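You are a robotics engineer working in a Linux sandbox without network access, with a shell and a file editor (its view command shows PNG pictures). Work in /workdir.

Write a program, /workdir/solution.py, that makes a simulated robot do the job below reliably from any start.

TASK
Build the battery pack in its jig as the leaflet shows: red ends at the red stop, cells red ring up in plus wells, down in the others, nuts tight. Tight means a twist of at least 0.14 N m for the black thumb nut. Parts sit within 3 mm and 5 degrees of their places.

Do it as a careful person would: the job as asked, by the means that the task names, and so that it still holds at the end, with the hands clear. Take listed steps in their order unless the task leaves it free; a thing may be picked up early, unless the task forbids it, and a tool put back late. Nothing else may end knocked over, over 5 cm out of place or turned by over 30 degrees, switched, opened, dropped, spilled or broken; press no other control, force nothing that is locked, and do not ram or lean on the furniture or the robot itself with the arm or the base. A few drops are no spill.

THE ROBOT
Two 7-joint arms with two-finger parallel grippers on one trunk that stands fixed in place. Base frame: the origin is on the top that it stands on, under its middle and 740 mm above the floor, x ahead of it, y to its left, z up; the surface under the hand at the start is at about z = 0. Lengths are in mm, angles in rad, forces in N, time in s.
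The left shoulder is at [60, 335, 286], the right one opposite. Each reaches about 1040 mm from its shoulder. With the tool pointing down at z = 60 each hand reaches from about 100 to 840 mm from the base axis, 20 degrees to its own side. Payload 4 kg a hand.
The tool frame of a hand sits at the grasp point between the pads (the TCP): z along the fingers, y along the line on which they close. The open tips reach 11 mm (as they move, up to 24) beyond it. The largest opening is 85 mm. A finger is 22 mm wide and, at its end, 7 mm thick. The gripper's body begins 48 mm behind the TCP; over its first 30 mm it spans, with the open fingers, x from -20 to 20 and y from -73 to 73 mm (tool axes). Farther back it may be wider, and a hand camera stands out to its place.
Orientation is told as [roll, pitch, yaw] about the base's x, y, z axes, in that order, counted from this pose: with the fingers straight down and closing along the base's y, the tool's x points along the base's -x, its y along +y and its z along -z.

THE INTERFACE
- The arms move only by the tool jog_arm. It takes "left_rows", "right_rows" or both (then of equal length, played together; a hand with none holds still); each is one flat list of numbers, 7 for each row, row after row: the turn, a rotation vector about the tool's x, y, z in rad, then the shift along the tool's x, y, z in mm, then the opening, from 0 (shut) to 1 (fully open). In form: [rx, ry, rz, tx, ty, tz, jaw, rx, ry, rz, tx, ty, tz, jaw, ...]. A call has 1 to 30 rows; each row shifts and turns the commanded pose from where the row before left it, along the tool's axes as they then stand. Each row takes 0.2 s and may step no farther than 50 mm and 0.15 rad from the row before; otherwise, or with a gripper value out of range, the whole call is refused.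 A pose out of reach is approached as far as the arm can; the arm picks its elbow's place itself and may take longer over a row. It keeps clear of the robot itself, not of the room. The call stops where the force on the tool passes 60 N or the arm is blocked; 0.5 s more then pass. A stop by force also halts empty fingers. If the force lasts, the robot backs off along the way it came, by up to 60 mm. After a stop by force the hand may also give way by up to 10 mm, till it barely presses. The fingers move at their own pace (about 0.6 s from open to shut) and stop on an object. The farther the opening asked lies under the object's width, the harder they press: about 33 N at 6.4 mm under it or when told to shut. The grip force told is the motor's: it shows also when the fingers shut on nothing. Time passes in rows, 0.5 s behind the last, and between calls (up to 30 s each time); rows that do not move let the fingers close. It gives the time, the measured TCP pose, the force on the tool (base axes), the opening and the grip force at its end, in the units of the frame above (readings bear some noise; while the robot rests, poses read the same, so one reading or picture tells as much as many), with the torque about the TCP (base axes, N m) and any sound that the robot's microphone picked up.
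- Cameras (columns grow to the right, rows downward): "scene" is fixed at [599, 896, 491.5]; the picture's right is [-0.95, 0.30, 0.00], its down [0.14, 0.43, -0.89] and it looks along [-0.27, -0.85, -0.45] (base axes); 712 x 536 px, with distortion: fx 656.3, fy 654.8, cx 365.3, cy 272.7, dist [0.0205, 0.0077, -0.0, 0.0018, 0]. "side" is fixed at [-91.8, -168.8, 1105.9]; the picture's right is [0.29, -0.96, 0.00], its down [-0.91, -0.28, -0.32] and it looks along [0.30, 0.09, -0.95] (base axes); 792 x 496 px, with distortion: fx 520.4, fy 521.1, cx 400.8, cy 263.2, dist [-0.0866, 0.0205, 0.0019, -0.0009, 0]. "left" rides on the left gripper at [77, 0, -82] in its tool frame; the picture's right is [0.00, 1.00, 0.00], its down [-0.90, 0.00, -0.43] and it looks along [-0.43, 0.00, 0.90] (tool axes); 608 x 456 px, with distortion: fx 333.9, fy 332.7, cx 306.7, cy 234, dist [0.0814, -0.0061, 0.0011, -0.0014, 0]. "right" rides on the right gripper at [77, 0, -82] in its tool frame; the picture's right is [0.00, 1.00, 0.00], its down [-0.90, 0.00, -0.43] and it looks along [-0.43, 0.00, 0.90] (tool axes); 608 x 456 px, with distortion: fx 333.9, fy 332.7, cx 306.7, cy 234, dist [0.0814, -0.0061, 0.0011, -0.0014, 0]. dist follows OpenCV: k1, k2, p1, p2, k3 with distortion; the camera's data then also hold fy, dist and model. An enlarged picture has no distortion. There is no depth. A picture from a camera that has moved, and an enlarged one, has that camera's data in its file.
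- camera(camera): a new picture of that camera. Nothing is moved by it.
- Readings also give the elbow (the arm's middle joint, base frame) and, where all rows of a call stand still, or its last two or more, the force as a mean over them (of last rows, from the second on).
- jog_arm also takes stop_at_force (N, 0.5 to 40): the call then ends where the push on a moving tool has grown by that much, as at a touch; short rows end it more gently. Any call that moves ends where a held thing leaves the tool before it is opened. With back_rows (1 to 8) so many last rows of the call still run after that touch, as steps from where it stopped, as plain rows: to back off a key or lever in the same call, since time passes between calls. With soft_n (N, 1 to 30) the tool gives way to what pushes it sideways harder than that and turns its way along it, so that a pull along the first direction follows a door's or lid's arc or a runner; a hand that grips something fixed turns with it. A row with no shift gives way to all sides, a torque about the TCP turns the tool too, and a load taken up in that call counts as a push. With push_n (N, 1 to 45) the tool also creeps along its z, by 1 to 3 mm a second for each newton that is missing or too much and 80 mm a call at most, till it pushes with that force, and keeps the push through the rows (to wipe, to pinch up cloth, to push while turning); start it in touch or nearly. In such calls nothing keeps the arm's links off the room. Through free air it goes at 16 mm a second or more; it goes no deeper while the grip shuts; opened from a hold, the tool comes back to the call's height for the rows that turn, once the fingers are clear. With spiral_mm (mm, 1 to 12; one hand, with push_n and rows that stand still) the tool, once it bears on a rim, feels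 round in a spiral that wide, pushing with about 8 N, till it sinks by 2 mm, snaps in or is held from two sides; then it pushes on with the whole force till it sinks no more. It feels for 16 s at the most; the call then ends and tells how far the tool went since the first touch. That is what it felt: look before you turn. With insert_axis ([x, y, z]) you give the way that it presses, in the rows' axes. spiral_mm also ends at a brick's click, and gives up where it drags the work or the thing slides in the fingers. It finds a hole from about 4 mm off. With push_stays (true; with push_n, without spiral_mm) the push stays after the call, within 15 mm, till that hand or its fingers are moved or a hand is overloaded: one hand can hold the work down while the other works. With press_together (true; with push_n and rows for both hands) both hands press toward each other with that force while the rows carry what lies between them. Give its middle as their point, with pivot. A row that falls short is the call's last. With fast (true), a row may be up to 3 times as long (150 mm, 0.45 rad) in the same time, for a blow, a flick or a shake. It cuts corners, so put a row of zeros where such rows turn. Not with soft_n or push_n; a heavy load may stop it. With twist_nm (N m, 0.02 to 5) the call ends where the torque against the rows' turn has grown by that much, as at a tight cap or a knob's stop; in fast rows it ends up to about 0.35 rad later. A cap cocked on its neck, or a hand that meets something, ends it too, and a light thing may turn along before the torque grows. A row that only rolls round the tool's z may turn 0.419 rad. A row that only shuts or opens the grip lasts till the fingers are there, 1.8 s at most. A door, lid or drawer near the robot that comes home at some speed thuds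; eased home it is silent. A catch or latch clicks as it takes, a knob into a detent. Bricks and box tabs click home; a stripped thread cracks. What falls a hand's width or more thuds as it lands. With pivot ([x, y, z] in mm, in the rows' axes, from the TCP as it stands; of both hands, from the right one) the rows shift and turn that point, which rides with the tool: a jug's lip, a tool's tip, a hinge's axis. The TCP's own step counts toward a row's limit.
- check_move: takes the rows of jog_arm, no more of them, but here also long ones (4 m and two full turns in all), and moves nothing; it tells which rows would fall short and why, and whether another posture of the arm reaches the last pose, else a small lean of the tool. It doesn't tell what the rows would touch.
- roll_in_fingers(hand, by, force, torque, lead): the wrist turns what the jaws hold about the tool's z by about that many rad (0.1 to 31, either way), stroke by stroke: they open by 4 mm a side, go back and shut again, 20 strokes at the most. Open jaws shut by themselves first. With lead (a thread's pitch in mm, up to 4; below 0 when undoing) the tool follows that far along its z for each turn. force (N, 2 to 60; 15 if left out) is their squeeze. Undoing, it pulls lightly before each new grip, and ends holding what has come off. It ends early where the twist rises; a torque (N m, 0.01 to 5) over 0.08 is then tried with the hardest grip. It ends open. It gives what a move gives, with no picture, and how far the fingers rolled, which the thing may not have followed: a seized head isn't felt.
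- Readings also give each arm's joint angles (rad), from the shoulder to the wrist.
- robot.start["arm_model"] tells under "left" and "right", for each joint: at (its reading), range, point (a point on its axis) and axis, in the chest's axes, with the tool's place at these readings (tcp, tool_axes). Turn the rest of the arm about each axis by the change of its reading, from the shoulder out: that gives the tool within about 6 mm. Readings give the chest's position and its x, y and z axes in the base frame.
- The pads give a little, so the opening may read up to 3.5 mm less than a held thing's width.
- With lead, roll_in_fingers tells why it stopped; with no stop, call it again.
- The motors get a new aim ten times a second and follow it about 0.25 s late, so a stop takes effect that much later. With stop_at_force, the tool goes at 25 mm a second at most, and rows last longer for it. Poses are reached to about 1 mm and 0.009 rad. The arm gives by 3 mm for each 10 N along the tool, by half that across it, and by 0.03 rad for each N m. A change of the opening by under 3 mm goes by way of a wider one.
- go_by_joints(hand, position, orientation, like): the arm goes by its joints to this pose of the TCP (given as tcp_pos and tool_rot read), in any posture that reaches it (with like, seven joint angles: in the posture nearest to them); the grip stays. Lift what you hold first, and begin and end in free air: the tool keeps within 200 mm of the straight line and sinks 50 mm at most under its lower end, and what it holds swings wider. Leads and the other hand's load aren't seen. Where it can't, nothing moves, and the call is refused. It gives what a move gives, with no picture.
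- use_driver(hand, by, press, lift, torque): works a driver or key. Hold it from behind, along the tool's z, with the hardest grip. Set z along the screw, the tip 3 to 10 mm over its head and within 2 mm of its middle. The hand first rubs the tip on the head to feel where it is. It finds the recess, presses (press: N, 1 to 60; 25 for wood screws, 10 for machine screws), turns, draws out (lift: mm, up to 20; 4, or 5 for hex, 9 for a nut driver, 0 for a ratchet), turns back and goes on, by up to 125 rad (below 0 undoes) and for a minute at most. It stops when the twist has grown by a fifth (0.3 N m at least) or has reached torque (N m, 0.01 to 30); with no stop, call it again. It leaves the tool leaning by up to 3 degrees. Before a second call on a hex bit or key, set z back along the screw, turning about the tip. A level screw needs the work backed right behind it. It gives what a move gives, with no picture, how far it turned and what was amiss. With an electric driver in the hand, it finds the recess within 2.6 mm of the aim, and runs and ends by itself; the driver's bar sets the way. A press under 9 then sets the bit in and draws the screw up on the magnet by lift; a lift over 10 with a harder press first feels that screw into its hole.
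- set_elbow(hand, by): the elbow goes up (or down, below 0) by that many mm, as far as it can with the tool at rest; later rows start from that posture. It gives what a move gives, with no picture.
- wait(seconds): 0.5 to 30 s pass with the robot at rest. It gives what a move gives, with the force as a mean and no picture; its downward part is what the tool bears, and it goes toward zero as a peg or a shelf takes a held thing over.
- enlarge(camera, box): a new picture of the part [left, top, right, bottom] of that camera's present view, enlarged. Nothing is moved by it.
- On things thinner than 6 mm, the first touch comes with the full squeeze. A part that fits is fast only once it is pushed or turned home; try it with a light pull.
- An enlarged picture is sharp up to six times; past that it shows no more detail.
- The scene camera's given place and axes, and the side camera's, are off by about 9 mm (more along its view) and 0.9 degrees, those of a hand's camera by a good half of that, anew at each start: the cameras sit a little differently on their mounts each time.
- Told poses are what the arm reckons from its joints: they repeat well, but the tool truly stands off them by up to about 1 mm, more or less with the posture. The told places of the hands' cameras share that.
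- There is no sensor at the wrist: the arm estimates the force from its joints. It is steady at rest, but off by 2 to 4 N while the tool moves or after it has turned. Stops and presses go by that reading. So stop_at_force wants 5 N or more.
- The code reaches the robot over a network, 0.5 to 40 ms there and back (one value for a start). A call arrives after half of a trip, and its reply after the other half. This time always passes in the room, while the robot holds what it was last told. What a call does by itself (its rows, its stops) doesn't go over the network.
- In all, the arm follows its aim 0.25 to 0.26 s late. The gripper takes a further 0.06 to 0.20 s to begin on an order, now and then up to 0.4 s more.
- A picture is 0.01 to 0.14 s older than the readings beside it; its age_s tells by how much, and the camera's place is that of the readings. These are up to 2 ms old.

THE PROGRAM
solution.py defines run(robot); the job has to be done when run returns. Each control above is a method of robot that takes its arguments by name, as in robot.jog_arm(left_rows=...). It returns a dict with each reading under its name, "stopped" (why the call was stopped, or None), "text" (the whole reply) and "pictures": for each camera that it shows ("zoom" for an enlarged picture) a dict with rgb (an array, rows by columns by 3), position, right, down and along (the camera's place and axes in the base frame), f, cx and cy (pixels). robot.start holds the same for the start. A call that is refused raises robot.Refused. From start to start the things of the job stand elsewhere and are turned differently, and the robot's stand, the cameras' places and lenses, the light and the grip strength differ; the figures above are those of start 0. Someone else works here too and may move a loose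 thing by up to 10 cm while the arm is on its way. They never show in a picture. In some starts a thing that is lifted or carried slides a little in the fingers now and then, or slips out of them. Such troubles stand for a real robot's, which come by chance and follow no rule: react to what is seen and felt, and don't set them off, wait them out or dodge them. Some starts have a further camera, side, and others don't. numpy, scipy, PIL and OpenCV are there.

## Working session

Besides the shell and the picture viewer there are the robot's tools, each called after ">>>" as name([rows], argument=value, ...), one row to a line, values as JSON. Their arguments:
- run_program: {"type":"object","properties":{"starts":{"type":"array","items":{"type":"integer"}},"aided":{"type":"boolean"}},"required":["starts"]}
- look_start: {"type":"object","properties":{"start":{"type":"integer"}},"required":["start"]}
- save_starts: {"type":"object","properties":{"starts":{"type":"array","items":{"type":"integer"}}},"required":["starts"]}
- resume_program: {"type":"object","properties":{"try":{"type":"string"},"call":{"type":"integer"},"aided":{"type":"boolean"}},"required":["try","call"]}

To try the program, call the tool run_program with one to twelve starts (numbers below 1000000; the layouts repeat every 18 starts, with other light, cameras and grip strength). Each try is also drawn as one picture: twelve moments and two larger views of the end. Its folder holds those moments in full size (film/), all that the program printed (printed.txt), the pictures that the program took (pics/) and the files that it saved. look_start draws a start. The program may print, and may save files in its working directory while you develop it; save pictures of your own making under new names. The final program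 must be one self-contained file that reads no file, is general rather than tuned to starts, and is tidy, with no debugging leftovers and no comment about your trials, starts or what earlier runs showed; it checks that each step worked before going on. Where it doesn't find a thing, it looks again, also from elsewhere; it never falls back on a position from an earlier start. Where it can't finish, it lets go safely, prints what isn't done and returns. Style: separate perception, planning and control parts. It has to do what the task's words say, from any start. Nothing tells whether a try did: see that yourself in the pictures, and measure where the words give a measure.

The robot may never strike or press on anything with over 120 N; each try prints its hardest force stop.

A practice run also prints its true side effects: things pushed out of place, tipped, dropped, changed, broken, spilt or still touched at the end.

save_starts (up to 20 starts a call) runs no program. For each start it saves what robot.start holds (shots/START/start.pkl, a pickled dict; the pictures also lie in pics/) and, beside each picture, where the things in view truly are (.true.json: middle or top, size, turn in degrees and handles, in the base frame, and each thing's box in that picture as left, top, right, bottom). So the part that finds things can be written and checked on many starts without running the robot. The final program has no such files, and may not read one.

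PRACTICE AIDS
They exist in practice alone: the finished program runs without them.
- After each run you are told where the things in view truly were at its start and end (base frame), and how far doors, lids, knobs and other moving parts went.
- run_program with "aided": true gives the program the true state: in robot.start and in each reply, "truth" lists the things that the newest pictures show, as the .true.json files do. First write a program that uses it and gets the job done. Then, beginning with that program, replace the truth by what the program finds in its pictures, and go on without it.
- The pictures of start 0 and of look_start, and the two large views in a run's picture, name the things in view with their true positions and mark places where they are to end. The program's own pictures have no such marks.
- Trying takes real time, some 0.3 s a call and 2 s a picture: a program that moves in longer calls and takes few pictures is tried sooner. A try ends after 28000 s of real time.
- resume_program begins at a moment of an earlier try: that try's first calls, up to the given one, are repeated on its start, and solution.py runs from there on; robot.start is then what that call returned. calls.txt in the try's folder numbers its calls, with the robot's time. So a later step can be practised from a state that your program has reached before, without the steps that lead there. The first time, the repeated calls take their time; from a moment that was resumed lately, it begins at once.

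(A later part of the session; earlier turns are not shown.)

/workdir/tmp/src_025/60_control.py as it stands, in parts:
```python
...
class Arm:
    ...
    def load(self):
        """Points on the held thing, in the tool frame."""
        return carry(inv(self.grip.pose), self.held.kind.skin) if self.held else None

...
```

View /workdir/runs/026_start65/film.png

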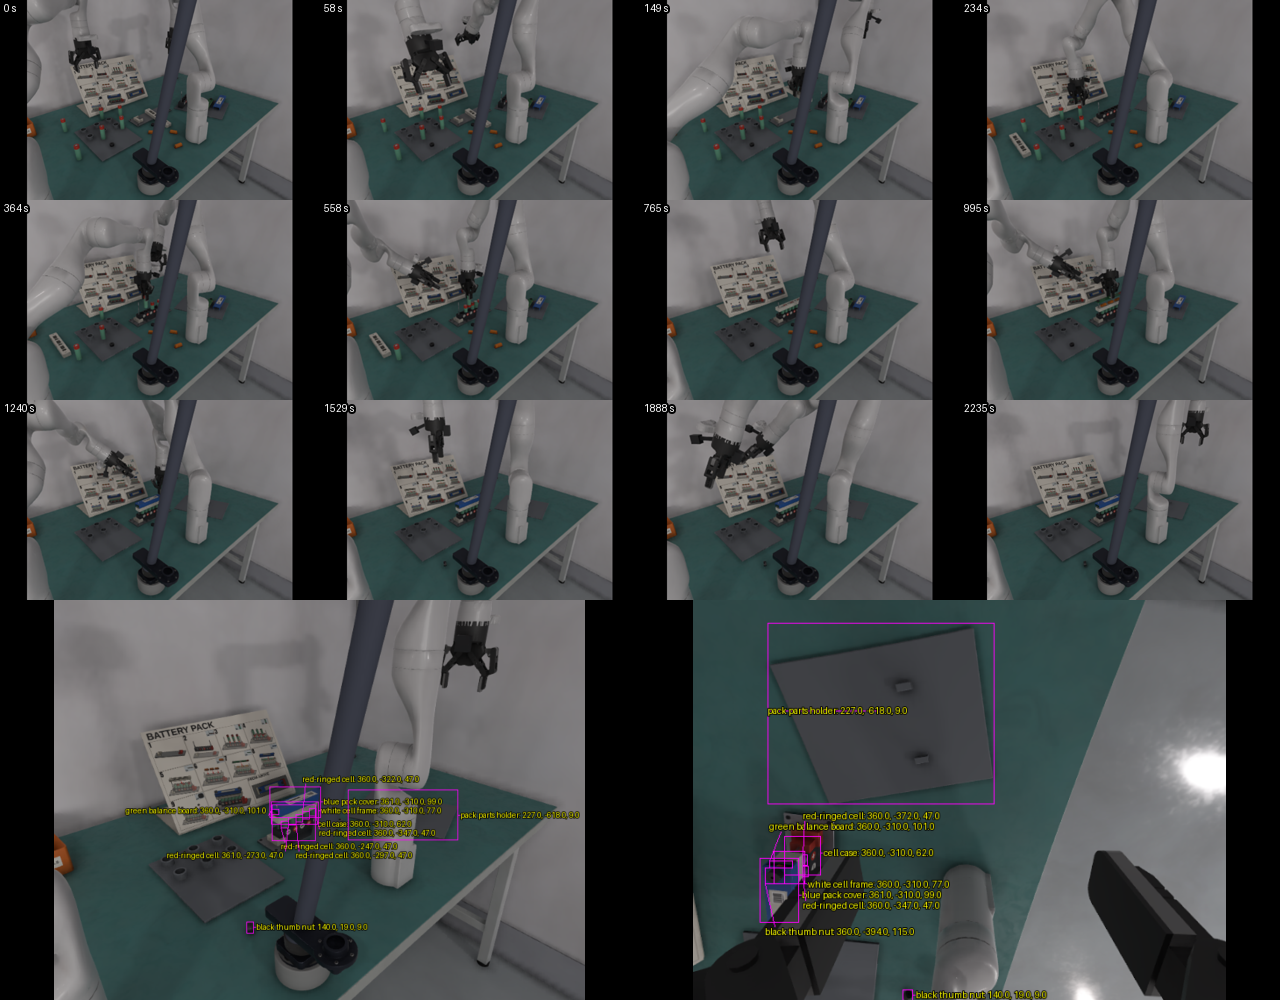

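```bash
cd /workdir && ls runs/026_start65 runs/026_start65/film; ls runs/026_start65/pics | wc -l; ls runs/026_start65/pics | tail -5; grep -n "" runs/026_start65/calls.txt | sed -n '760,900p' | cut -c1-170; cat dev/hook.py
```

```text
runs/026_start65:
calls.txt
film
film.png
pics
printed.txt
solution.py

runs/026_start65/film:
00_0s.png
01_58s.png
02_149s.png
03_234s.png
04_364s.png
05_558s.png
06_765s.png
07_995s.png
08_1240s.png
09_1529s.png
10_1888s.png
11_2235s.png
1402
997_zoom.png
998_zoom.json
998_zoom.png
999_zoom.json
999_zoom.png
760:760 1240.1 s jog_arm
761:761 1241.0 s jog_arm
762:762 1242.1 s jog_arm
763:763 1242.8 s jog_arm
764:764 1243.5 s jog_arm
765:765 1244.8 s jog_arm
766:766 1254.9 s go_by_joints
767:767 1258.8 s go_by_joints
768:768 1259.8 s wait
769:769 1259.9 s enlarge
770:770 1260.0 s enlarge
771:771 1261.5 s jog_arm
772:772 1262.5 s wait
773:773 1262.6 s enlarge
774:774 1264.0 s jog_arm
775:775 1264.7 s jog_arm
776:776 1266.6 s jog_arm
777:777 1268.2 s jog_arm
778:778 1269.7 s jog_arm
779:779 1270.5 s jog_arm
780:780 1271.8 s jog_arm
781:781 1272.8 s wait
782:782 1272.8 s enlarge
783:783 1275.4 s go_by_joints
784:784 1277.4 s jog_arm
785:785 1280.2 s go_by_joints
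786:786 1281.2 s wait
787:787 1281.2 s enlarge
788:788 1281.3 s enlarge
789:789 1281.3 s enlarge
790:790 1281.4 s enlarge
791:791 1281.4 s enlarge
792:792 1288.5 s go_by_joints
793:793 1289.5 s wait
794:794 1289.5 s enlarge
795:795 1292.5 s go_by_joints
796:796 1293.5 s wait
797:797 1293.5 s enlarge
798:798 1293.6 s enlarge
799:799 1293.6 s enlarge
800:800 1293.7 s enlarge
801:801 1293.7 s enlarge
802:802 1300.6 s go_by_joints
803:803 1301.5 s go_by_joints
804:804 1304.8 s go_by_joints
805:805 1308.1 s go_by_joints
806:806 1310.0 s go_by_joints
807:807 1311.0 s wait
808:808 1311.0 s enlarge
809:809 1311.2 s enlarge
810:810 1312.8 s jog_arm
811:811 1313.8 s wait
812:812 1313.8 s enlarge
813:813 1315.2 s jog_arm
814:814 1316.2 s jog_arm
815:815 1318.6 s jog_arm
816:816 1319.7 s jog_arm
817:817 1321.6 s jog_arm
818:818 1322.6 s jog_arm
819:819 1323.9 s jog_arm
820:820 1324.9 s wait
821:821 1324.9 s enlarge
822:822 1326.7 s go_by_joints
823:823 1327.8 s wait
824:824 1327.8 s enlarge
825:825 1329.0 s jog_arm
826:826 1330.7 s jog_arm
827:827 1333.8 s jog_arm
828:828 1334.7 s jog_arm
829:829 1335.8 s jog_arm
830:830 1336.7 s jog_arm
831:831 1337.9 s jog_arm
832:832 1339.1 s jog_arm
833:833 1340.1 s wait
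834:834 1340.1 s enlarge
835:835 1342.4 s go_by_joints
836:836 1343.4 s wait
837:837 1343.5 s enlarge
838:838 1343.6 s enlarge
839:839 1345.0 s jog_arm
840:840 1346.0 s wait
841:841 1346.0 s enlarge
842:842 1347.4 s jog_arm
843:843 1348.3 s jog_arm
844:844 1350.2 s jog_arm
845:845 1351.8 s jog_arm
846:846 1353.5 s jog_arm
847:847 1354.3 s jog_arm
848:848 1356.2 s jog_arm
849:849 1357.2 s wait
850:850 1357.2 s enlarge
851:851 1359.0 s go_by_joints
852:852 1360.0 s wait
853:853 1360.0 s enlarge
854:854 1361.9 s jog_arm
855:855 1362.8 s jog_arm
856:856 1365.7 s jog_arm
857:857 1366.7 s jog_arm
858:858 1367.8 s jog_arm
859:859 1368.6 s jog_arm
860:860 1370.5 s jog_arm
861:861 1371.8 s jog_arm
862:862 1372.8 s wait
863:863 1372.9 s enlarge
864:864 1376.1 s go_by_joints
865:865 1377.1 s wait
866:866 1377.1 s enlarge
867:867 1377.3 s enlarge
868:868 1378.6 s go_by_joints
869:869 1382.7 s go_by_joints
870:870 1386.8 s go_by_joints
871:871 1388.7 s go_by_joints
872:872 1389.8 s wait
873:873 1389.8 s enlarge
874:874 1389.9 s enlarge
875:875 1389.9 s enlarge
876:876 1389.9 s enlarge
877:877 1390.0 s enlarge
878:878 1392.9 s go_by_joints
879:879 1396.8 s go_by_joints
880:880 1400.8 s go_by_joints
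881:881 1401.8 s wait
882:882 1401.8 s enlarge
883:883 1402.0 s enlarge
884:884 1402.0 s enlarge
885:885 1402.0 s enlarge
886:886 1402.0 s enlarge
887:887 1405.9 s go_by_joints
888:888 1407.0 s wait
889:889 1407.0 s enlarge
890:890 1407.1 s enlarge
891:891 1407.1 s enlarge
892:892 1407.1 s enlarge
893:893 1407.2 s enlarge
894:894 1412.2 s go_by_joints
895:895 1413.3 s wait
896:896 1413.3 s enlarge
897:897 1413.4 s enlarge
898:898 1413.4 s enlarge
899:899 1413.5 s enlarge
900:900 1413.5 s enlarge
# ---- development hook: logging, recording, checkpoints ----
import pickle, os, time, io, traceback, warnings
exec(open('/workdir/dev/tools.py').read())
_G = globals()
_NAMED = {id(v): k for k, v in list(_G.items()) if isinstance(v, Kind) or isinstance(v, type) and v.__module__ == Kind.__module__}
DEBUG = []
class _H: refused = object()
class _H(_H): calls = 0; clock = 0; depth = 0; out = None; fits = []; shots = 0; job = None; truth = {}; dir = '.'; quiet=False
def log(*a):
    if _H.out is None: _H.out = open(_H.dir + '/log.txt', 'w')
    for d in DEBUG:
        if not _H.quiet or d[0].strip() in ('ACCEPT',): print('      .', *d, file=_H.out)
    DEBUG.clear()
    print('%4d %6.0f %s' % (_H.calls, _H.clock, ' ' * _H.depth), *a, file=_H.out, flush=True)
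def fmt(step): return str(np.round(np.asarray(step) * [1, 1, 1, 1e3, 1e3, 1e3], 1))
def rel(a, b): return between(np.eye(4), inv(a) @ b)
def _pack(reply):
    r = dict(reply); r['pictures'] = {k: dict(p, rgb=cv2.imencode('.png', np.asarray(p['rgb']))[1]) for k, p in reply.get('pictures', {}).items()}
    return r
def _unpack(r):
    r = dict(r); r['pictures'] = {k: dict(p, rgb=cv2.imdecode(p['rgb'], 1)) for k, p in r['pictures'].items()}
    return r
class Proxy:
    def __init__(s, robot):
        s.r, s.start, s.Refused = robot, robot.start, robot.Refused; _H.refused = robot.Refused
        s.f = open('calls.pkl', 'wb'); pickle.dump((_H.calls, 'start', {}, _pack(robot.start)), s.f)
    def __getattr__(s, name):
        def call(**k):
            _H.calls += 1
            try: reply = getattr(s.r, name)(**k)
            except s.Refused as e:
                pickle.dump((_H.calls, name, k, str(e)), s.f); s.f.flush(); log('REFUSED', name, str(e)[:300]); raise
            pickle.dump((_H.calls, name, k, _pack(reply)), s.f); s.f.flush()
            _note(name, k, reply)
            return reply
        return call
def _note(name, k, reply):
    _H.clock = reply.get('clock', _H.clock)
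    if 'truth' in reply and name == 'enlarge': _H.truth = reply['truth']
    if reply.get('stopped') or any('out of reach' in key for key in reply) or name == 'roll_in_fingers' or 'sound' in reply.get('text', '').lower():
        log('  !', name, reply.get('stopped'), {q: v for q, v in reply.items() if 'reach' in q or 'roll' in q or 'sound' in q.lower() or 'felt' in q or 'sank' in q})
class _P(pickle.Pickler):
    def persistent_id(s, o):
        if isinstance(o, Proxy) or o is _H.refused: return 'robot' if isinstance(o, Proxy) else 'refused'
        return _NAMED.get(id(o))
def restore(path, robot):
    class U(pickle.Unpickler):
        def persistent_load(s, k): return robot if k == 'robot' else robot.Refused if k == 'refused' else _G[k]
    return U(open(path, 'rb')).load()
def _d(o):
    if isinstance(o, Thing): return f'{o.kind.name}@{o.middle.round(1)}^{math.degrees(math.acos(np.clip(o.pose[2,2],-1,1))):.0f}'
    if isinstance(o, Arm): return o.side
    if isinstance(o, Slot): return o.name
    if isinstance(o, Kind): return o.name
    if isinstance(o, Pick): return f'{_d(o.thing)} {_d(o.reach)}'
    if isinstance(o, Reach): return f'{o.arm.side}{o.tool[:3,3].round()}/{math.degrees(lean_of(o.tool)):.0f} op{o.opening:.0f}'
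    if isinstance(o, Handover): return _d(o.give)
    if isinstance(o, (list, tuple)): return ','.join(map(_d, o))
    if isinstance(o, np.ndarray): return fmt(rel(np.eye(4), o)) if o.shape == (4, 4) else str(o.round(1)) if o.size < 4 else ''
    return str(o) if isinstance(o, (int, float, bool, type(None))) else ''
_appraise = appraise
def appraise(thing, score, evidence, world):
    w = _appraise(thing, score, evidence, world); DEBUG.append((_d(thing), 'sc', round(score, 2), len(evidence), round(w, 2))); return w
_fit = fit
def fit(guesses, views, span):
    before = [g.pose for g in guesses]; cams = [v.pose for v in views]
    r = _fit(guesses, views, span)
    _H.fits = _H.fits[-5:] + [(list(guesses), [copy.copy(v) for v in views], before, cams)]
    return r
def _wrap(cls, name, shot=False):
    f = getattr(cls, name)
    def g(s, *a, **k):
        log(name, *map(_d, a)); _H.depth += 1; _H.fits = []; t = time.process_time(); r = None
        try:
            r = f(s, *a, **k); return r
        finally:
            if shot and _H.fits:
                gs, vs, before, cams = _H.fits[-1]; _H.shots += 1
                sheet([overlay(v, gs) for v in vs], len(vs), f'{_H.dir}/o{_H.calls:04d}_{name}.jpg')
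                log('  fit', *[f'sup {q.support:.2f}/{q.count} {fmt(between(b, q.pose))}' for q, b in zip(gs, before)], 'cam', fmt(between(cams[-1], vs[-1].pose)))
            t = time.process_time() - t
            if _d(r) not in ('None', '') or t > 8 and cls is not Handler: log('  ->', _d(r), '%.0fs' % t if t > 3 else '')
            elif name in ('check_target', 'check_again'): log('  ->', _d(a[1]))
            _H.depth -= 1
    setattr(cls, name, g)
for n in ('pick', 'hand_over', 'set_down', 'insert', 'lower', 'tighten', 'check_seat', 'post_observer'): _wrap(Handler, n)
for n in ('survey', 'find', 'look_at'): _wrap(Scout, n)
for n in ('check_target', 'check_again', 'check_grip', 'sight_handover', 'sight_slot', 'sight_seat', 'sight_nut'): _wrap(Scout, n, True)
_lower = Handler.lower
def lower(s, arm, slot, feel):
    r = _lower(s, arm, slot, feel); log('   height over seat %.1f' % (arm.pose[2, 3] - s.seated_tool(arm, slot)[2, 3]), arm.force); return r
Handler.lower = lower
_grip = Handler.grip
def grip(s, arm, thing, g):
    try: _grip(s, arm, thing, g)
    finally: log('   shut %.1f of %.1f' % (arm.opening, g.width))
Handler.grip = grip
_advance, _recover = Job.advance, Job.recover
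def advance(s):
    _H.job = s
    _P(open(f'{_H.dir}/ck{_H.calls:04d}.pkl', 'wb')).dump(s)
    if not getattr(_H, 'listed', 0):
        _H.listed = 1; log('WORLD', *map(_d, s.world.things)); log('mounts', *[fmt(rel(np.eye(4), a.mount)) for a in s.crew.arms])
    if os.path.exists('/workdir/dev/halt'): raise KeyboardInterrupt
    _advance(s)
def recover(s, *a):
    e = sys.exc_info()[1]; log('SETBACK', e, '|', ' < '.join(f.name for f in traceback.extract_tb(e.__traceback__)[::-1] if f.name not in ('g', 'advance', 'run')) if e else '')
    if e is not None and not isinstance(e, (Setback, _H.refused)): log('BUG', traceback.format_exc())
    _recover(s, *a)
Job.advance, Job.recover = advance, recover
def go(robot, ck=None):
    if ck:
        job = restore(ck, robot); job.scout.survey = lambda: None
        _H.job = job
        def once(): del job.scout.survey
        job.scout.survey = once
    else: job = Job(robot)
    try: job.run()
    except Exception: log(traceback.format_exc()); raise
    finally:
        job.finish(); log('END', job.undone(), 'cpu %.0f' % time.process_time()); print('UNDONE', job.undone(), 'clock', _H.clock)
def run(robot):
    ck = open('/workdir/dev/resume').read().strip() if os.path.exists('/workdir/dev/resume') else None
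    if ck: _H.calls = int(ck[-8:-4])
    go(Proxy(robot), ck)
if os.path.exists('/workdir/dev/quick'):
    Arm.roll = lambda s, by, t: (0.0, True)
    Handler.tighten = lambda s, slot: 0.0
if os.path.exists('/workdir/dev/fake'):
    _pick = Handler.pick; _rng = np.random.default_rng(int(open('/workdir/dev/fake').read() or 0)); _faked = []
    _supply = Planner.supply
    def supply(s, things, slot):
        if slot.kind not in _faked and (p := _supply(s, things, slot)):
            _faked.append(slot.kind); t = p.thing; old = t.pose
            for _ in range(60):
                m = t.middle * [1, 1, 0]; t.pose = shift(_rng.uniform(25, 100) * ray_of(_rng.uniform(0, 7))) @ shift(m) @ turn(Z, _rng.uniform(-.5, .5)) @ shift(-m) @ old
                if s.scenery([t]).distance(t.skin).min() > -1.5 and s.world.inside(t.skin).min() > 60 and (q := _supply(s, [t], slot)):
                    log('FAKE', _d(t), 'truly', carry(old, t.kind.middle).round()); return q
                t.pose = old
        return _supply(s, things, slot)
    Planner.supply = supply
```

```bash
cd /workdir && cat runs/026_start65/pics/999_zoom.json; echo; ls runs/026_start65/pics | sed -n 1,12p; cat > tmp/where.py <<'P'
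import sys, json, glob, numpy as np, os
run, first = sys.argv[1], int(sys.argv[2]); p = np.array(list(map(float, sys.argv[3:6])))
fs = sorted(glob.glob(f'runs/{run}/pics/*_zoom.json'), key=lambda f: int(os.path.basename(f).split('_')[0]))
for f in fs:
    n = int(os.path.basename(f).split('_')[0])
    if n < first: continue
    j = json.load(open(f)); e = np.array(j['position']); R = np.array([j['right'], j['down'], j['along']])
    l = R @ (p - e); u = l[:2] / l[2] * j['f'] + [j['cx'], j['cy']]
    c = R.T @ np.array([(304 - j['cx']) / j['f'], (227 - j['cy']) / j['f'], 1]); at = e + c * (-e[2] / c[2])
    inside = l[2] > 0 and 0 < u[0] < 608 and 0 < u[1] < 454
    print(n, 'f%.0f' % j['f'], 'eye', e.round(), 'at', at[:2].round(), ('NUT px %s scale %.1f' % (u.round(), j['f'] / l[2])) if inside else '')
P
python3 tmp/where.py 026_start65 840 140 19 9 | head -150
```

```text
{"position": [331.2, -254.9, 470.5], "right": [0.9658, 0.2592, -0.0037], "down": [0.2372, -0.8896, -0.3902], "along": [-0.1045, 0.376, -0.9207], "f": 618.3, "cx": 544.4, "cy": 55.7, "age_s": 0.039}
000_left.json
000_left.png
000_right.json
000_right.png
000_scene.json
000_scene.png
000_side.json
000_side.png
004_zoom.json
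004_zoom.png
005_zoom.json
005_zoom.png
842 f343 eye [581. 190. 470.] at [526. -15.] NUT px [ 59. 269.] scale 0.6
843 f619 eye [581. 190. 470.] at [397. 171.] 
844 f618 eye [581. 190. 470.] at [ 254. -142.] NUT px [100. 120.] scale 1.2
845 f619 eye [581. 190. 470.] at [731.  81.] 
846 f619 eye [581. 190. 470.] at [ 696. -262.] 
849 f343 eye [188. -94. 248.] at [ 76. -75.] NUT px [158. 170.] scale 1.4
852 f343 eye [350.  40. 470.] at [ 196. -110.] NUT px [212. 197.] scale 0.7
853 f619 eye [350.  40. 470.] at [178. 117.] NUT px [375. 355.] scale 1.3
854 f618 eye [350.  40. 470.] at [-106.  -83.] 
855 f619 eye [350.  40. 470.] at [ 422. -129.] 
856 f619 eye [350.  40. 470.] at [ 218. -410.] 
864 f343 eye [261. 144. 170.] at [  -7. -226.] NUT px [265.  82.] scale 1.6
865 f1836 eye [261. 144. 170.] at [110. -62.] 
868 f1944 eye [218.  77.  86.] at [109. -67.] 
877 f1023 eye [265. 148. 170.] at [-184. -462.] 
880 f343 eye [183. 109. 163.] at [ -76. -333.] 
890 f343 eye [183. 109. 165.] at [ -78. -337.] 
893 f343 eye [218. 171. 201.] at [ 76. -72.] NUT px [317. 149.] scale 1.4
894 f1725 eye [218. 171. 201.] at [123.   0.] NUT px [340. 147.] scale 6.9
897 f1805 eye [193. 124. 117.] at [123.  -3.] NUT px [352. 105.] scale 11.5
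906 f997 eye [216. 167. 201.] at [  35. -176.] 
909 f343 eye [197. 120. 204.] at [  59. -115.] NUT px [308.  84.] scale 1.7
919 f343 eye [198. 118. 203.] at [  60. -116.] NUT px [306.  83.] scale 1.7
923 f343 eye [180.  88. 248.] at [122.  -8.] NUT px [306. 191.] scale 1.4
924 f1691 eye [180.  88. 248.] at [146.  25.] NUT px [287. 299.] scale 6.8
930 f343 eye [415. 125. 470.] at [232. 233.] NUT px [464. 212.] scale 0.7
931 f619 eye [415. 125. 470.] at [446. 310.] 
932 f618 eye [415. 125. 470.] at [179. 530.] 
933 f619 eye [415. 125. 470.] at [273.  10.] NUT px [357. 383.] scale 1.2
934 f619 eye [415. 125. 470.] at [-50. 132.] NUT px [357.  18.] scale 1.2
939 f343 eye [200. 193. 469.] at [143. -13.] NUT px [296. 210.] scale 0.7
940 f619 eye [200. 193. 469.] at [ 14. 173.] NUT px [528. 380.] scale 1.3
941 f618 eye [200. 193. 469.] at [-130. -141.] NUT px [527.  15.] scale 1.3
942 f619 eye [200. 193. 469.] at [348.  83.] NUT px [ 54. 380.] scale 1.3
943 f619 eye [200. 193. 469.] at [ 313. -261.] NUT px [54. 14.] scale 1.3
946 f343 eye [ 415. -124.  469.] at [ 232. -229.] NUT px [120. 200.] scale 0.7
947 f619 eye [ 415. -124.  469.] at [271.  -6.] NUT px [210. 361.] scale 1.3
948 f618 eye [ 415. -124.  469.] at [ -51. -128.] 
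949 f619 eye [ 415. -124.  469.] at [ 445. -305.] 
950 f619 eye [ 415. -124.  469.] at [ 179. -523.] 
953 f343 eye [ 351. -620.  470.] at [ 358. -627.] 
954 f619 eye [ 351. -620.  470.] at [ 584. -598.] 
955 f618 eye [ 351. -620.  470.] at [ 388. -402.] 
956 f619 eye [ 351. -620.  470.] at [ 330. -852.] 
957 f619 eye [ 351. -620.  470.] at [ 134. -656.] 
962 f343 eye [200. -86. 470.] at [305.  98.] NUT px [225. 330.] scale 0.8
963 f619 eye [200. -86. 470.] at [204. 376.] 
964 f618 eye [200. -86. 470.] at [79. 58.] NUT px [399. 229.] scale 1.4
965 f619 eye [200. -86. 470.] at [595. 151.] 
966 f619 eye [200. -86. 470.] at [ 382. -117.] 
970 f343 eye [ 350. -619.  470.] at [ 199. -768.] 
971 f619 eye [ 350. -619.  470.] at [ 179. -541.] 
972 f618 eye [ 350. -619.  470.] at [-102. -743.] 
973 f619 eye [ 350. -619.  470.] at [ 424. -786.] 
974 f619 eye [ 350. -619.  470.] at [  224. -1066.] 
978 f343 eye [582. 190. 470.] at [581. 179.] NUT px [590.  27.] scale 0.7
979 f619 eye [582. 190. 470.] at [720.  -2.] 
980 f618 eye [582. 190. 470.] at [792. 266.] 
981 f619 eye [582. 190. 470.] at [373.  92.] NUT px [585.  48.] scale 1.3
982 f619 eye [582. 190. 470.] at [445. 359.] 
987 f343 eye [186.  96. 227.] at [ 98. -70.] NUT px [297. 119.] scale 1.5
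990 f343 eye [331. 139. 469.] at [221. -45.] NUT px [234. 220.] scale 0.7
991 f619 eye [331. 139. 469.] at [143. 169.] NUT px [416. 397.] scale 1.2
992 f618 eye [331. 139. 469.] at [-77. -98.] NUT px [416.  32.] scale 1.2
993 f619 eye [331. 139. 469.] at [444.  -4.] 
994 f619 eye [331. 139. 469.] at [ 322. -327.] 
997 f343 eye [ 331. -255.  470.] at [273. -54.] NUT px [235. 165.] scale 0.6
998 f619 eye [ 331. -255.  470.] at [ 4. 72.] NUT px [418. 298.] scale 1.1
999 f618 eye [ 331. -255.  470.] at [ 141. -242.] 
1000 f619 eye [ 331. -255.  470.] at [440. 187.] 
1001 f619 eye [ 331. -255.  470.] at [ 480. -151.] 
1004 f343 eye [ 457. -434.  469.] at [ 399. -642.] 
1005 f619 eye [ 457. -434.  469.] at [ 269. -455.] 
1006 f618 eye [ 457. -434.  469.] at [ 125. -771.] 
1007 f619 eye [ 457. -434.  469.] at [ 603. -544.] 
1008 f619 eye [ 457. -434.  469.] at [ 570. -888.] 
1011 f343 eye [ 414. -123.  471.] at [308.  59.] NUT px [196. 195.] scale 0.7
1012 f619 eye [ 414. -123.  471.] at [ 16. 111.] NUT px [348. 352.] scale 1.2
1013 f618 eye [ 414. -123.  471.] at [ 230. -157.] 
1014 f619 eye [ 414. -123.  471.] at [407. 337.] 
1015 f619 eye [ 414. -123.  471.] at [533.  18.] 
1018 f343 eye [200. -86. 470.] at [ 382. -195.] 
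1019 f619 eye [200. -86. 470.] at [ 167. -272.] 
1020 f618 eye [200. -86. 470.] at [ 433. -493.] 
1021 f619 eye [200. -86. 470.] at [342.  27.] 
1022 f619 eye [200. -86. 470.] at [663. -96.] 
1026 f343 eye [ 168. -725.  470.] at [ 176. -721.] 
1027 f619 eye [ 168. -725.  470.] at [ 263. -510.] 
1028 f618 eye [ 168. -725.  470.] at [  -5. -583.] 
1029 f619 eye [ 168. -725.  471.] at [ 357. -858.] 
1030 f619 eye [ 168. -725.  471.] at [  89. -930.] 
1034 f343 eye [ 332. -796.  471.] at [ 515. -687.] 
1035 f619 eye [ 332. -796.  471.] at [ 567. -393.] 
1036 f618 eye [ 332. -796.  471.] at [ 298. -608.] 
1037 f619 eye [ 332. -796.  471.] at [ 793. -787.] 
1038 f619 eye [ 332. -796.  471.] at [ 473. -913.] 
1041 f343 eye [600. 330. 470.] at [596. 114.] NUT px [ 20. 283.] scale 0.6
1042 f619 eye [600. 330. 470.] at [423. 261.] 
1043 f618 eye [600. 330. 470.] at [364. -81.] NUT px [ 30. 146.] scale 1.1
1044 f619 eye [600. 330. 470.] at [769. 261.] 
1045 f619 eye [600. 330. 470.] at [824. -81.] 
1049 f343 eye [196. 108. 200.] at [  78. -148.] NUT px [280.  58.] scale 1.8
1053 f343 eye [352. -39. 470.] at [ 198. -188.] NUT px [165. 159.] scale 0.7
1054 f619 eye [352. -39. 470.] at [179.  39.] NUT px [291. 287.] scale 1.3
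1055 f618 eye [352. -39. 470.] at [-103. -162.] 
1056 f619 eye [352. -39. 470.] at [ 424. -206.] 
1057 f619 eye [352. -39. 470.] at [ 222. -486.] 
1060 f343 eye [341. 330. 469.] at [337. 115.] NUT px [181. 283.] scale 0.6
1061 f619 eye [341. 330. 469.] at [163. 262.] 
1062 f618 eye [341. 330. 469.] at [105. -81.] NUT px [321. 146.] scale 1.1
1063 f619 eye [341. 330. 469.] at [510. 261.] 
1064 f619 eye [341. 330. 469.] at [565. -80.] 
1067 f343 eye [ 341. -330.  469.] at [ 341. -115.] NUT px [426. 303.] scale 0.6
1068 f619 eye [ 341. -330.  469.] at [ 515. -262.] 
1069 f618 eye [ 341. -330.  469.] at [572.  79.] 
1070 f619 eye [ 341. -330.  469.] at [ 169. -262.] 
1071 f619 eye [ 341. -330.  469.] at [112.  79.] NUT px [288. 182.] scale 1.1
1074 f343 eye [ 265. -685.  470.] at [ 451. -578.] 
1075 f619 eye [ 265. -685.  470.] at [ 410. -802.] 
1076 f618 eye [ 265. -685.  470.] at [ 734. -682.] 
1077 f619 eye [ 265. -685.  470.] at [ 237. -502.] 
1078 f619 eye [ 265. -685.  470.] at [ 506. -283.] 
1081 f343 eye [ 415. -125.  470.] at [311.  60.] NUT px [414. 259.] scale 0.6
1082 f619 eye [ 415. -125.  470.] at [535.  20.] 
1083 f618 eye [ 415. -125.  470.] at [414. 343.] 
1084 f619 eye [ 415. -125.  470.] at [ 235. -153.] 
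1085 f619 eye [ 415. -125.  470.] at [ 18. 114.] NUT px [266. 102.] scale 1.2
1088 f343 eye [ 258. -529.  471.] at [ 107. -680.] 
1089 f619 eye [ 258. -529.  471.] at [ 133. -976.] 
1090 f618 eye [ 258. -529.  471.] at [ 336. -699.] 
1091 f619 eye [ 258. -529.  471.] at [-189. -657.] 
1092 f619 eye [ 258. -529.  471.] at [  88. -451.] 
1095 f343 eye [582. 191. 469.] at [592. 189.] 
1096 f619 eye [582. 191. 469.] at [771. 328.] 
1097 f618 eye [582. 191. 469.] at [504. 399.] 
1098 f619 eye [582. 191. 469.] at [680. -19.] 
1099 f619 eye [582. 191. 469.] at [412.  52.] 
1102 f343 eye [ 442. -712.  470.] at [ 593. -563.] 
1103 f619 eye [ 442. -712.  470.] at [ 613. -789.] 
1104 f618 eye [ 442. -712.  470.] at [ 893. -588.] 
1105 f619 eye [ 442. -712.  470.] at [ 367. -545.] 
1106 f619 eye [ 442. -712.  470.] at [ 569. -265.] 
1109 f343 eye [ 330. -139.  469.] at [ 337. -145.] NUT px [369. 407.] scale 0.7
1110 f619 eye [ 330. -139.  469.] at [ 564. -173.] 
1111 f618 eye [ 330. -139.  469.] at [424.  66.] 
1112 f619 eye [ 330. -139.  469.] at [ 253. -355.] 
1113 f619 eye [ 330. -139.  469.] at [ 114. -116.] NUT px [186. 369.] scale 1.3
1118 f343 eye [189. 124. 172.] at [  -4. -251.] NUT px [313.   6.] scale 2.1
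1124 f343 eye [265. -26. 470.] at [256. -32.] NUT px [380. 171.] scale 0.7
1125 f619 eye [265. -26. 470.] at [ 227. -258.] Traceback (most recent call last):
  File "/workdir/tmp/where.py", line 11, in <module>
    print(n, 'f%.0f' % j['f'], 'eye', e.round(), 'at', at[:2].round(), ('NUT px %s scale %.1f' % (u.round(), j['f'] / l[2])) if inside else '')
    ~~~~~^^^^^^^^^^^^^^^^^^^^^^^^^^^^^^^^^^^^^^^^^^^^^^^^^^^^^^^^^^^^^^^^^^^^^^^^^^^^^^^^^^^^^^^^^^^^^^^^^^^^^^^^^^^^^^^^^^^^^^^^^^^^^^^^^^^^^^
BrokenPipeError: [Errno 32] Broken pipe
```

```bash
cd /workdir && cat > tmp/mont.py <<'P'
import sys, cv2, numpy as np
run = sys.argv[1]; ims = []
for n in sys.argv[2:]:
    im = cv2.imread(f'runs/{run}/pics/{int(n):03d}_zoom.png'); im = cv2.resize(im, (456, 340))
    im = (255 * (im / 255.) ** 0.7).astype(np.uint8)
    cv2.putText(im, n, (5, 20), 0, 0.7, (0, 255, 255), 2); ims.append(im)
while len(ims) % 3: ims.append(0 * ims[0])
cv2.imwrite('tmp/a.png', np.vstack([np.hstack(ims[i:i + 3]) for i in range(0, len(ims), 3)]))
P
python3 tmp/mont.py 026_start65 849 864 865 868 877 893 894 897 906 923 924 987; python3 tmp/where.py 026_start65 790 140 19 9 | head -22
```

```text
792 f1011 eye [221.  49. 249.] at [348. -59.] 
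796 f999 eye [ 364. -314.  255.] at [ 369. -485.] 
800 f450 eye [ 365. -314.  248.] at [ 360. -384.] 
801 f999 eye [ 365. -314.  248.] at [ 367. -484.] 
803 f668 eye [ 499. -153.  247.] at [ 239. -415.] 
806 f450 eye [ 364. -315.  229.] at [ 358. -378.] 
807 f1005 eye [ 364. -315.  229.] at [ 367. -470.] 
808 f732 eye [ 499. -153.  247.] at [ 252. -400.] 
824 f343 eye [ 338. -252.  267.] at [ 293. -246.] NUT px [ 18. 435.] scale 1.2
825 f1720 eye [ 338. -252.  267.] at [ 286. -245.] 
828 f1899 eye [ 327. -261.  183.] at [ 273. -254.] 
837 f1104 eye [ 328. -260.  267.] at [ 210. -249.] 
842 f343 eye [581. 190. 470.] at [526. -15.] NUT px [ 59. 269.] scale 0.6
843 f619 eye [581. 190. 470.] at [397. 171.] 
844 f618 eye [581. 190. 470.] at [ 254. -142.] NUT px [100. 120.] scale 1.2
845 f619 eye [581. 190. 470.] at [731.  81.] 
846 f619 eye [581. 190. 470.] at [ 696. -262.] 
849 f343 eye [188. -94. 248.] at [ 76. -75.] NUT px [158. 170.] scale 1.4
852 f343 eye [350.  40. 470.] at [ 196. -110.] NUT px [212. 197.] scale 0.7
853 f619 eye [350.  40. 470.] at [178. 117.] NUT px [375. 355.] scale 1.3
854 f618 eye [350.  40. 470.] at [-106.  -83.] 
855 f619 eye [350.  40. 470.] at [ 422. -129.] Traceback (most recent call last):
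  File "/workdir/tmp/where.py", line 11, in <module>
    print(n, 'f%.0f' % j['f'], 'eye', e.round(), 'at', at[:2].round(), ('NUT px %s scale %.1f' % (u.round(), j['f'] / l[2])) if inside else '')
    ~~~~~^^^^^^^^^^^^^^^^^^^^^^^^^^^^^^^^^^^^^^^^^^^^^^^^^^^^^^^^^^^^^^^^^^^^^^^^^^^^^^^^^^^^^^^^^^^^^^^^^^^^^^^^^^^^^^^^^^^^^^^^^^^^^^^^^^^^^^
BrokenPipeError: [Errno 32] Broken pipe
```

View /workdir/tmp/a.png

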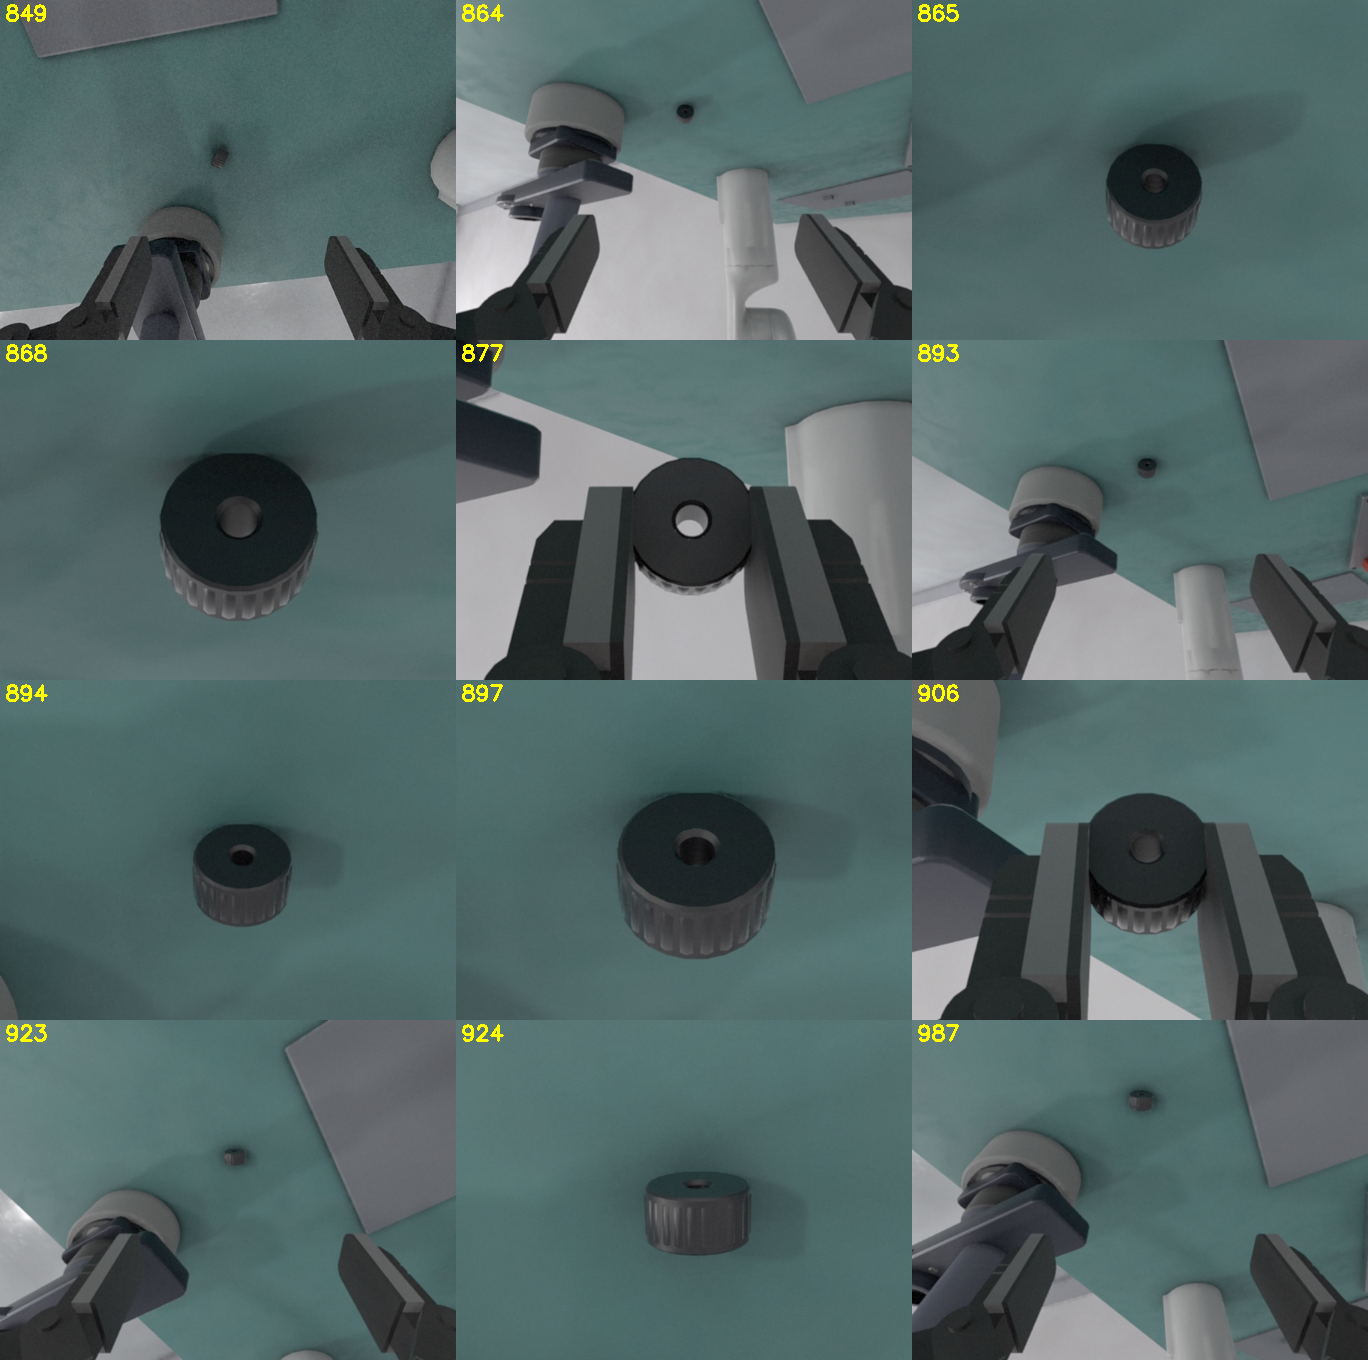

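```bash
cd /workdir && cat dev/tools.py | head -60; cat dev/rp.py; cat dev/replay.py; python3 tmp/where.py 026_start65 0 140 19 9 2>/dev/null | head -30
```

```text
import pickle,glob,json,time,sys
np.set_printoptions(precision=2,suppress=True,linewidth=170)
def load(f): return pickle.load(open(f,'rb'))
def overlay(view,guesses,zoomf=1,gamma=.7):
    im=(255*(view.rgb.clip(0,255)/255)**gamma).astype(np.uint8)[:,:,::-1]
    im=cv2.resize(im,None,fx=zoomf,fy=zoomf,interpolation=cv2.INTER_CUBIC).copy()
    for g in guesses:
        pts=visible_edges(view,g,[o for o in guesses if o is not g])[0]
        for u in view.project(carry(g.pose,pts)): cv2.circle(im,tuple(np.round(((u+.5)*zoomf-.5)*16).astype(int).tolist()),12,(0,255,255),-1,cv2.LINE_AA,4)
    return im
def sheet(ims,cols,out,scale=1):
    h=max(i.shape[0] for i in ims); w=max(i.shape[1] for i in ims); rows=-(-len(ims)//cols)
    M=np.zeros((h*rows,w*cols,3),np.uint8)
    for k,i in enumerate(ims): M[k//cols*h:k//cols*h+i.shape[0],k%cols*w:k%cols*w+i.shape[1]]=i
    cv2.imwrite(out,cv2.resize(M,None,fx=scale,fy=scale,interpolation=cv2.INTER_AREA))
def fit_dims(make,dims,free,groups,rounds=(2,1,.5,.3,.3),wobble=(.3,.001),verbose=True,mounts=None):
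    """groups: list of [pose, spread, views]; fits dims + poses + station wobble (+ mounts by view.key)"""
    from scipy.optimize import least_squares
    dims=dict(dims); stations=list(dict.fromkeys(v.station for g in groups for v in g[2]))
    keys=list(mounts) if mounts else []
    base={id(v):v.pose.copy() for g in groups for v in g[2]}; p0=[g[0].copy() for g in groups]
    x=np.r_[[dims[k] for k in free],np.zeros(6*(len(groups)+len(stations)+len(keys)))]; nf=len(free); x0=x.copy()
    SC=np.array([1,1,1,.005,.005,.005])
    def setx(x):
        d=dict(dims); d.update(zip(free,x[:nf])); sh=make(d); t=x[nf:].reshape(-1,6)*SC
        for i,g in enumerate(groups):
            g[0]=moved(p0[i],t[i])
            for v in g[2]:
                b=base[id(v)]
                if keys: b=b@moved(np.eye(4),t[len(groups)+len(stations)+keys.index(v.key)])
                v.pose=moved(b,t[len(groups)+stations.index(v.station)])
        return sh,t
    for span in rounds:
        sh,_=setx(x); M=[]
        for i,g in enumerate(groups):
            for v in g[2]:
                pts,nr,b,a=visible_edges(v,Guess(sh,g[0],None),[])
                if len(pts)<5: continue
                sc=v.scale(g[0][:3,3]); e,tr=find_edges(v,v.project(carry(g[0],pts)),nr,b,a,max(2,span*sc))
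                loc=sh.local(pts,slice(None)); over=np.abs(loc)-sh.half[:,None]
                rad=np.hypot(loc[...,0],loc[...,1])-sh.half[:,:1]
                over[sh.round,:,0]=rad[sh.round]; over[sh.round,:,1]=rad[sh.round]
                srt=np.sort(np.abs(over),2); cost=srt[...,0]+srt[...,1]+10*np.maximum(over.max(2),0)-1e-3*np.arange(len(loc))[:,None]
                k=cost.argmin(0); M.append((i,v,k,loc[k,np.arange(len(k))]/sh.half[k],nr,e,np.sqrt(tr),sc))
        def res(x):
            sh,t=setx(x); out=[]
            for i,v,k,l,nr,e,tr,sc in M:
                p=np.einsum('nij,nj->ni',sh.axes[k],l*sh.half[k])+sh.centres[k]
                r=((v.project(carry(groups[i][0],p))-e)*nr).sum(1)/sc/(span/3)
                out.append(tr*r/np.sqrt(1+r*r)*.5)
            out+=[t[i]/g[1] for i,g in enumerate(groups)]+[(t[len(groups):len(groups)+len(stations)]/np.repeat(wobble,3)).ravel(),(x[:nf]-x0[:nf])/3,(t[len(groups)+len(stations):]/np.repeat((8,.02),3)).ravel()]
            return np.concatenate(out)
        r=least_squares(res,x,max_nfev=6,diff_step=None); x=r.x
    sh,t=setx(x); sd=np.sqrt(np.diag(np.linalg.inv(r.jac.T@r.jac)))
    dims.update(zip(free,x[:nf]))
    if verbose: print(', '.join(f'{k}={dims[k]:.2f}({s:.2f})' for k,s in zip(free,sd)))
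    for j,k in enumerate(keys): mounts[k]=mounts[k]@moved(np.eye(4),t[len(groups)+len(stations)+j])
    return dims,sh,t
def ortho(view,frame,xs,ys,res=4,grid=10,gamma=.55):
    gx,gy=np.meshgrid(np.arange(xs[0],xs[1],1/res),np.arange(ys[1],ys[0],-1/res))
# helpers: exec(open('dev/rp.py').read()); F=fits(run,ck,last) -> list of (call, guesses, views, before, cams, span)
import sys
LIB=1
exec(open('/workdir/dev/replay.py').read())
def fits(d,ck,last,quiet=True):
    d=glob.glob(f'/workdir/runs/{d}*')[0] if not d.startswith('/') else d
    job=opened(d,ck,last); F=[]; inner=_G['fit']
    if quiet: _H.out=open('/dev/null','w')
    def fit(gs,vs,span):
        rec=(_H.calls,[copy.copy(g) for g in gs],[copy.copy(v) for v in vs],span); r=inner(gs,vs,span); F.append(rec); return r
    _G['fit']=fit
    if ck:
        def once(): del job.scout.survey
        job.scout.survey=once
    try: job.run()
    except Done: pass
    _G['fit']=inner; _H.out=sys.stdout
    return job,F
def again(rec,span=None,times=1,mod=None,pick=None):
    n,gs,vs,sp=rec; gs=[copy.copy(g) for g in gs]; vs=[copy.copy(v) for v in (vs if pick is None else [vs[i] for i in pick])]
    if mod: mod(gs,vs)
    for _ in range(times): cov=_fit(gs,vs,span or sp)
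    return gs,vs,cov
# offline replay of a recorded run from a checkpoint: python3 dev/replay.py RUNDIR CK [LASTCALL]
import glob,sys,os
for f in sorted(glob.glob('/workdir/src/*.py'))+['/workdir/dev/hook.py']: exec(compile(open(f).read(),f,'exec'))
class Done(BaseException): pass
class Tape(Proxy):
    class Refused(Exception): pass
    def __init__(s,d,at,last=10**9):
        s.f=open(d+'/calls.pkl','rb'); s.last=last
        while True:
            n,name,k,r=pickle.load(s.f)
            if not isinstance(r,str): s.start=r
            if n>=at: break
        s.start=_unpack(s.start); _H.calls=at
    def __getattr__(s,name):
        def call(**k):
            try: n,nm,kk,r=pickle.load(s.f)
            except EOFError: raise Done
            if nm!=name or n>s.last: log('TAPE ENDS',n,nm,'asked',name); raise Done
            _H.calls=n
            if isinstance(r,str): raise s.Refused(r)
            _note(name,k,r); return _unpack(r)
        return call
def opened(d,at,last=10**9):
    os.makedirs('/workdir/tmp/rp',exist_ok=True); _H.dir='/workdir/tmp/rp'; _H.out=sys.stdout; _H.listed=at>0
    t=Tape(d,at,last); job=restore(f'{d}/ck{at:04d}.pkl',t) if at else Job(t); _H.job=job
    return job
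if 'LIB' not in globals():
    job=opened(sys.argv[1],*map(int,sys.argv[2:4]))
    if int(sys.argv[2]):
        def once(): del job.scout.survey
        job.scout.survey=once
    try: job.run()
    except Done: log('done')
4 f343 eye [462. -63. 452.] at [669. -67.] 
5 f939 eye [462. -63. 452.] at [ 957. -411.] 
6 f939 eye [462. -63. 452.] at [954. 272.] 
8 f343 eye [ 376. -600.  472.] at [ 591. -603.] 
9 f939 eye [ 376. -600.  472.] at [ 888. -959.] 
11 f939 eye [ 376. -600.  472.] at [ 887. -249.] 
15 f343 eye [527.  60. 470.] at [344. 168.] NUT px [448. 287.] scale 0.6
16 f939 eye [527.  60. 470.] at [267. 622.] 
17 f939 eye [527.  60. 470.] at [-87.  11.] 
21 f343 eye [265. -26. 470.] at [  78. -128.] NUT px [231. 143.] scale 0.8
22 f939 eye [265. -26. 470.] at [-356.   33.] 
23 f939 eye [265. -26. 470.] at [  -2. -579.] 
26 f343 eye [ 263. -685.  470.] at [ 256. -694.] 
27 f939 eye [ 263. -685.  470.] at [ 556. -819.] 
28 f939 eye [ 263. -685.  470.] at [ 297. -374.] 
32 f343 eye [  59. -740.  470.] at [  47. -741.] 
33 f939 eye [  59. -740.  470.] at [ 244. -999.] 
34 f939 eye [  59. -740.  470.] at [ 244. -484.] 
38 f343 eye [415. 125. 469.] at [519. 309.] 
47 f343 eye [ 583. -469.  471.] at [ 790. -523.] 
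51 f343 eye [ 60.  49. 470.] at [48. 49.] NUT px [281. 295.] scale 0.7
57 f343 eye [330. 402. 470.] at [325. 412.] 
61 f343 eye [ 199. -852.  470.] at [ 406. -798.] 
65 f343 eye [ 199. -192.  470.] at [147.  14.] NUT px [308. 233.] scale 0.7
69 f343 eye [442. -52. 470.] at [292. 101.] NUT px [411. 259.] scale 0.6
73 f343 eye [ 378. -307.  258.] at [ 276. -303.] 
74 f494 eye [ 378. -307.  258.] at [ 312. -311.] 
77 f410 eye [ 367. -309.  177.] at [ 311. -312.] 
88 f343 eye [ 368. -310.  259.] at [ 275. -308.] 
91 f343 eye [516. 162. 249.] at [403. 161.] NUT px [437. 444.] scale 0.9
```

```bash
cd /workdir && python3 tmp/where.py 026_start65 985 140 19 9 | grep -v "470\.\]\|469\.\]\|471\.\]"; grep -l "thumb nut@.*\^9[0-9]\|thumb nut@.*\^8[0-9]" runs/*/log.txt | head -30; grep -h "^ *[0-9]* *[0-9]* *pick thumb nut.*\^\(8\|9\)[0-9] " runs/*/log.txt | head -20
```

```text
987 f343 eye [186.  96. 227.] at [ 98. -70.] NUT px [297. 119.] scale 1.5
1049 f343 eye [196. 108. 200.] at [  78. -148.] NUT px [280.  58.] scale 1.8
1118 f343 eye [189. 124. 172.] at [  -4. -251.] NUT px [313.   6.] scale 2.1
1241 f343 eye [248. 164. 170.] at [  27. -232.] NUT px [268.  92.] scale 1.5
1260 f343 eye [195.  96. 227.] at [ 99. -66.] NUT px [293. 127.] scale 1.5
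1261 f1534 eye [195.  96. 227.] at [149.  17.] NUT px [248. 271.] scale 6.8
1309 f343 eye [109. -30. 268.] at [132.   9.] NUT px [301. 246.] scale 1.3
1310 f1824 eye [109. -30. 268.] at [134.  14.] NUT px [281. 291.] scale 6.9
1440 f343 eye [ 131. -126.  204.] at [ 30. -67.] NUT px [525. 296.] scale 1.7
1441 f1533 eye [ 131. -126.  204.] at [  6. -50.] 
1484 f343 eye [ 429. -196.  245.] at [ 372. -292.] 
1485 f1493 eye [ 429. -196.  245.] at [ 396. -259.] 
1496 f343 eye [190. 109. 200.] at [  64. -142.] NUT px [296.  56.] scale 1.8
1585 f343 eye [126.  -9. 278.] at [114. -33.] NUT px [306. 301.] scale 1.3
1612 f343 eye [ 235. -154.  170.] at [ 50. 261.] NUT px [327. 109.] scale 1.4
1613 f1548 eye [ 235. -154.  170.] at [134.  32.] NUT px [309. 211.] scale 6.5
runs/017_start34/log.txt
runs/021_start23/log.txt
runs/021_start25/log.txt
runs/022_start26/log.txt
runs/022_start28/log.txt
runs/022_start29/log.txt
runs/022_start30/log.txt
runs/023_start29/log.txt
runs/024_start31/log.txt
runs/024_start32/log.txt
runs/024_start33/log.txt
runs/024_start35/log.txt
runs/025_start37/log.txt
runs/025_start42/log.txt
runs/025_start45/log.txt
runs/025_start52/log.txt
 880   1233  pick thumb nut@[218. 652.  16.]^91 left[231. 657.  33.]/46 op42
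 884   1243  pick thumb nut@[220.8 657.5  16. ]^80 left[199. 658.  28.]/50 op42
2100   2932  pick thumb nut@[ 394.7 -250.1   18. ]^90 right[ 402. -250.   40.]/30 op42
2409   3280  pick thumb nut@[ 390.8 -236.    18. ]^90 right[ 404. -236.   36.]/45 op42
```

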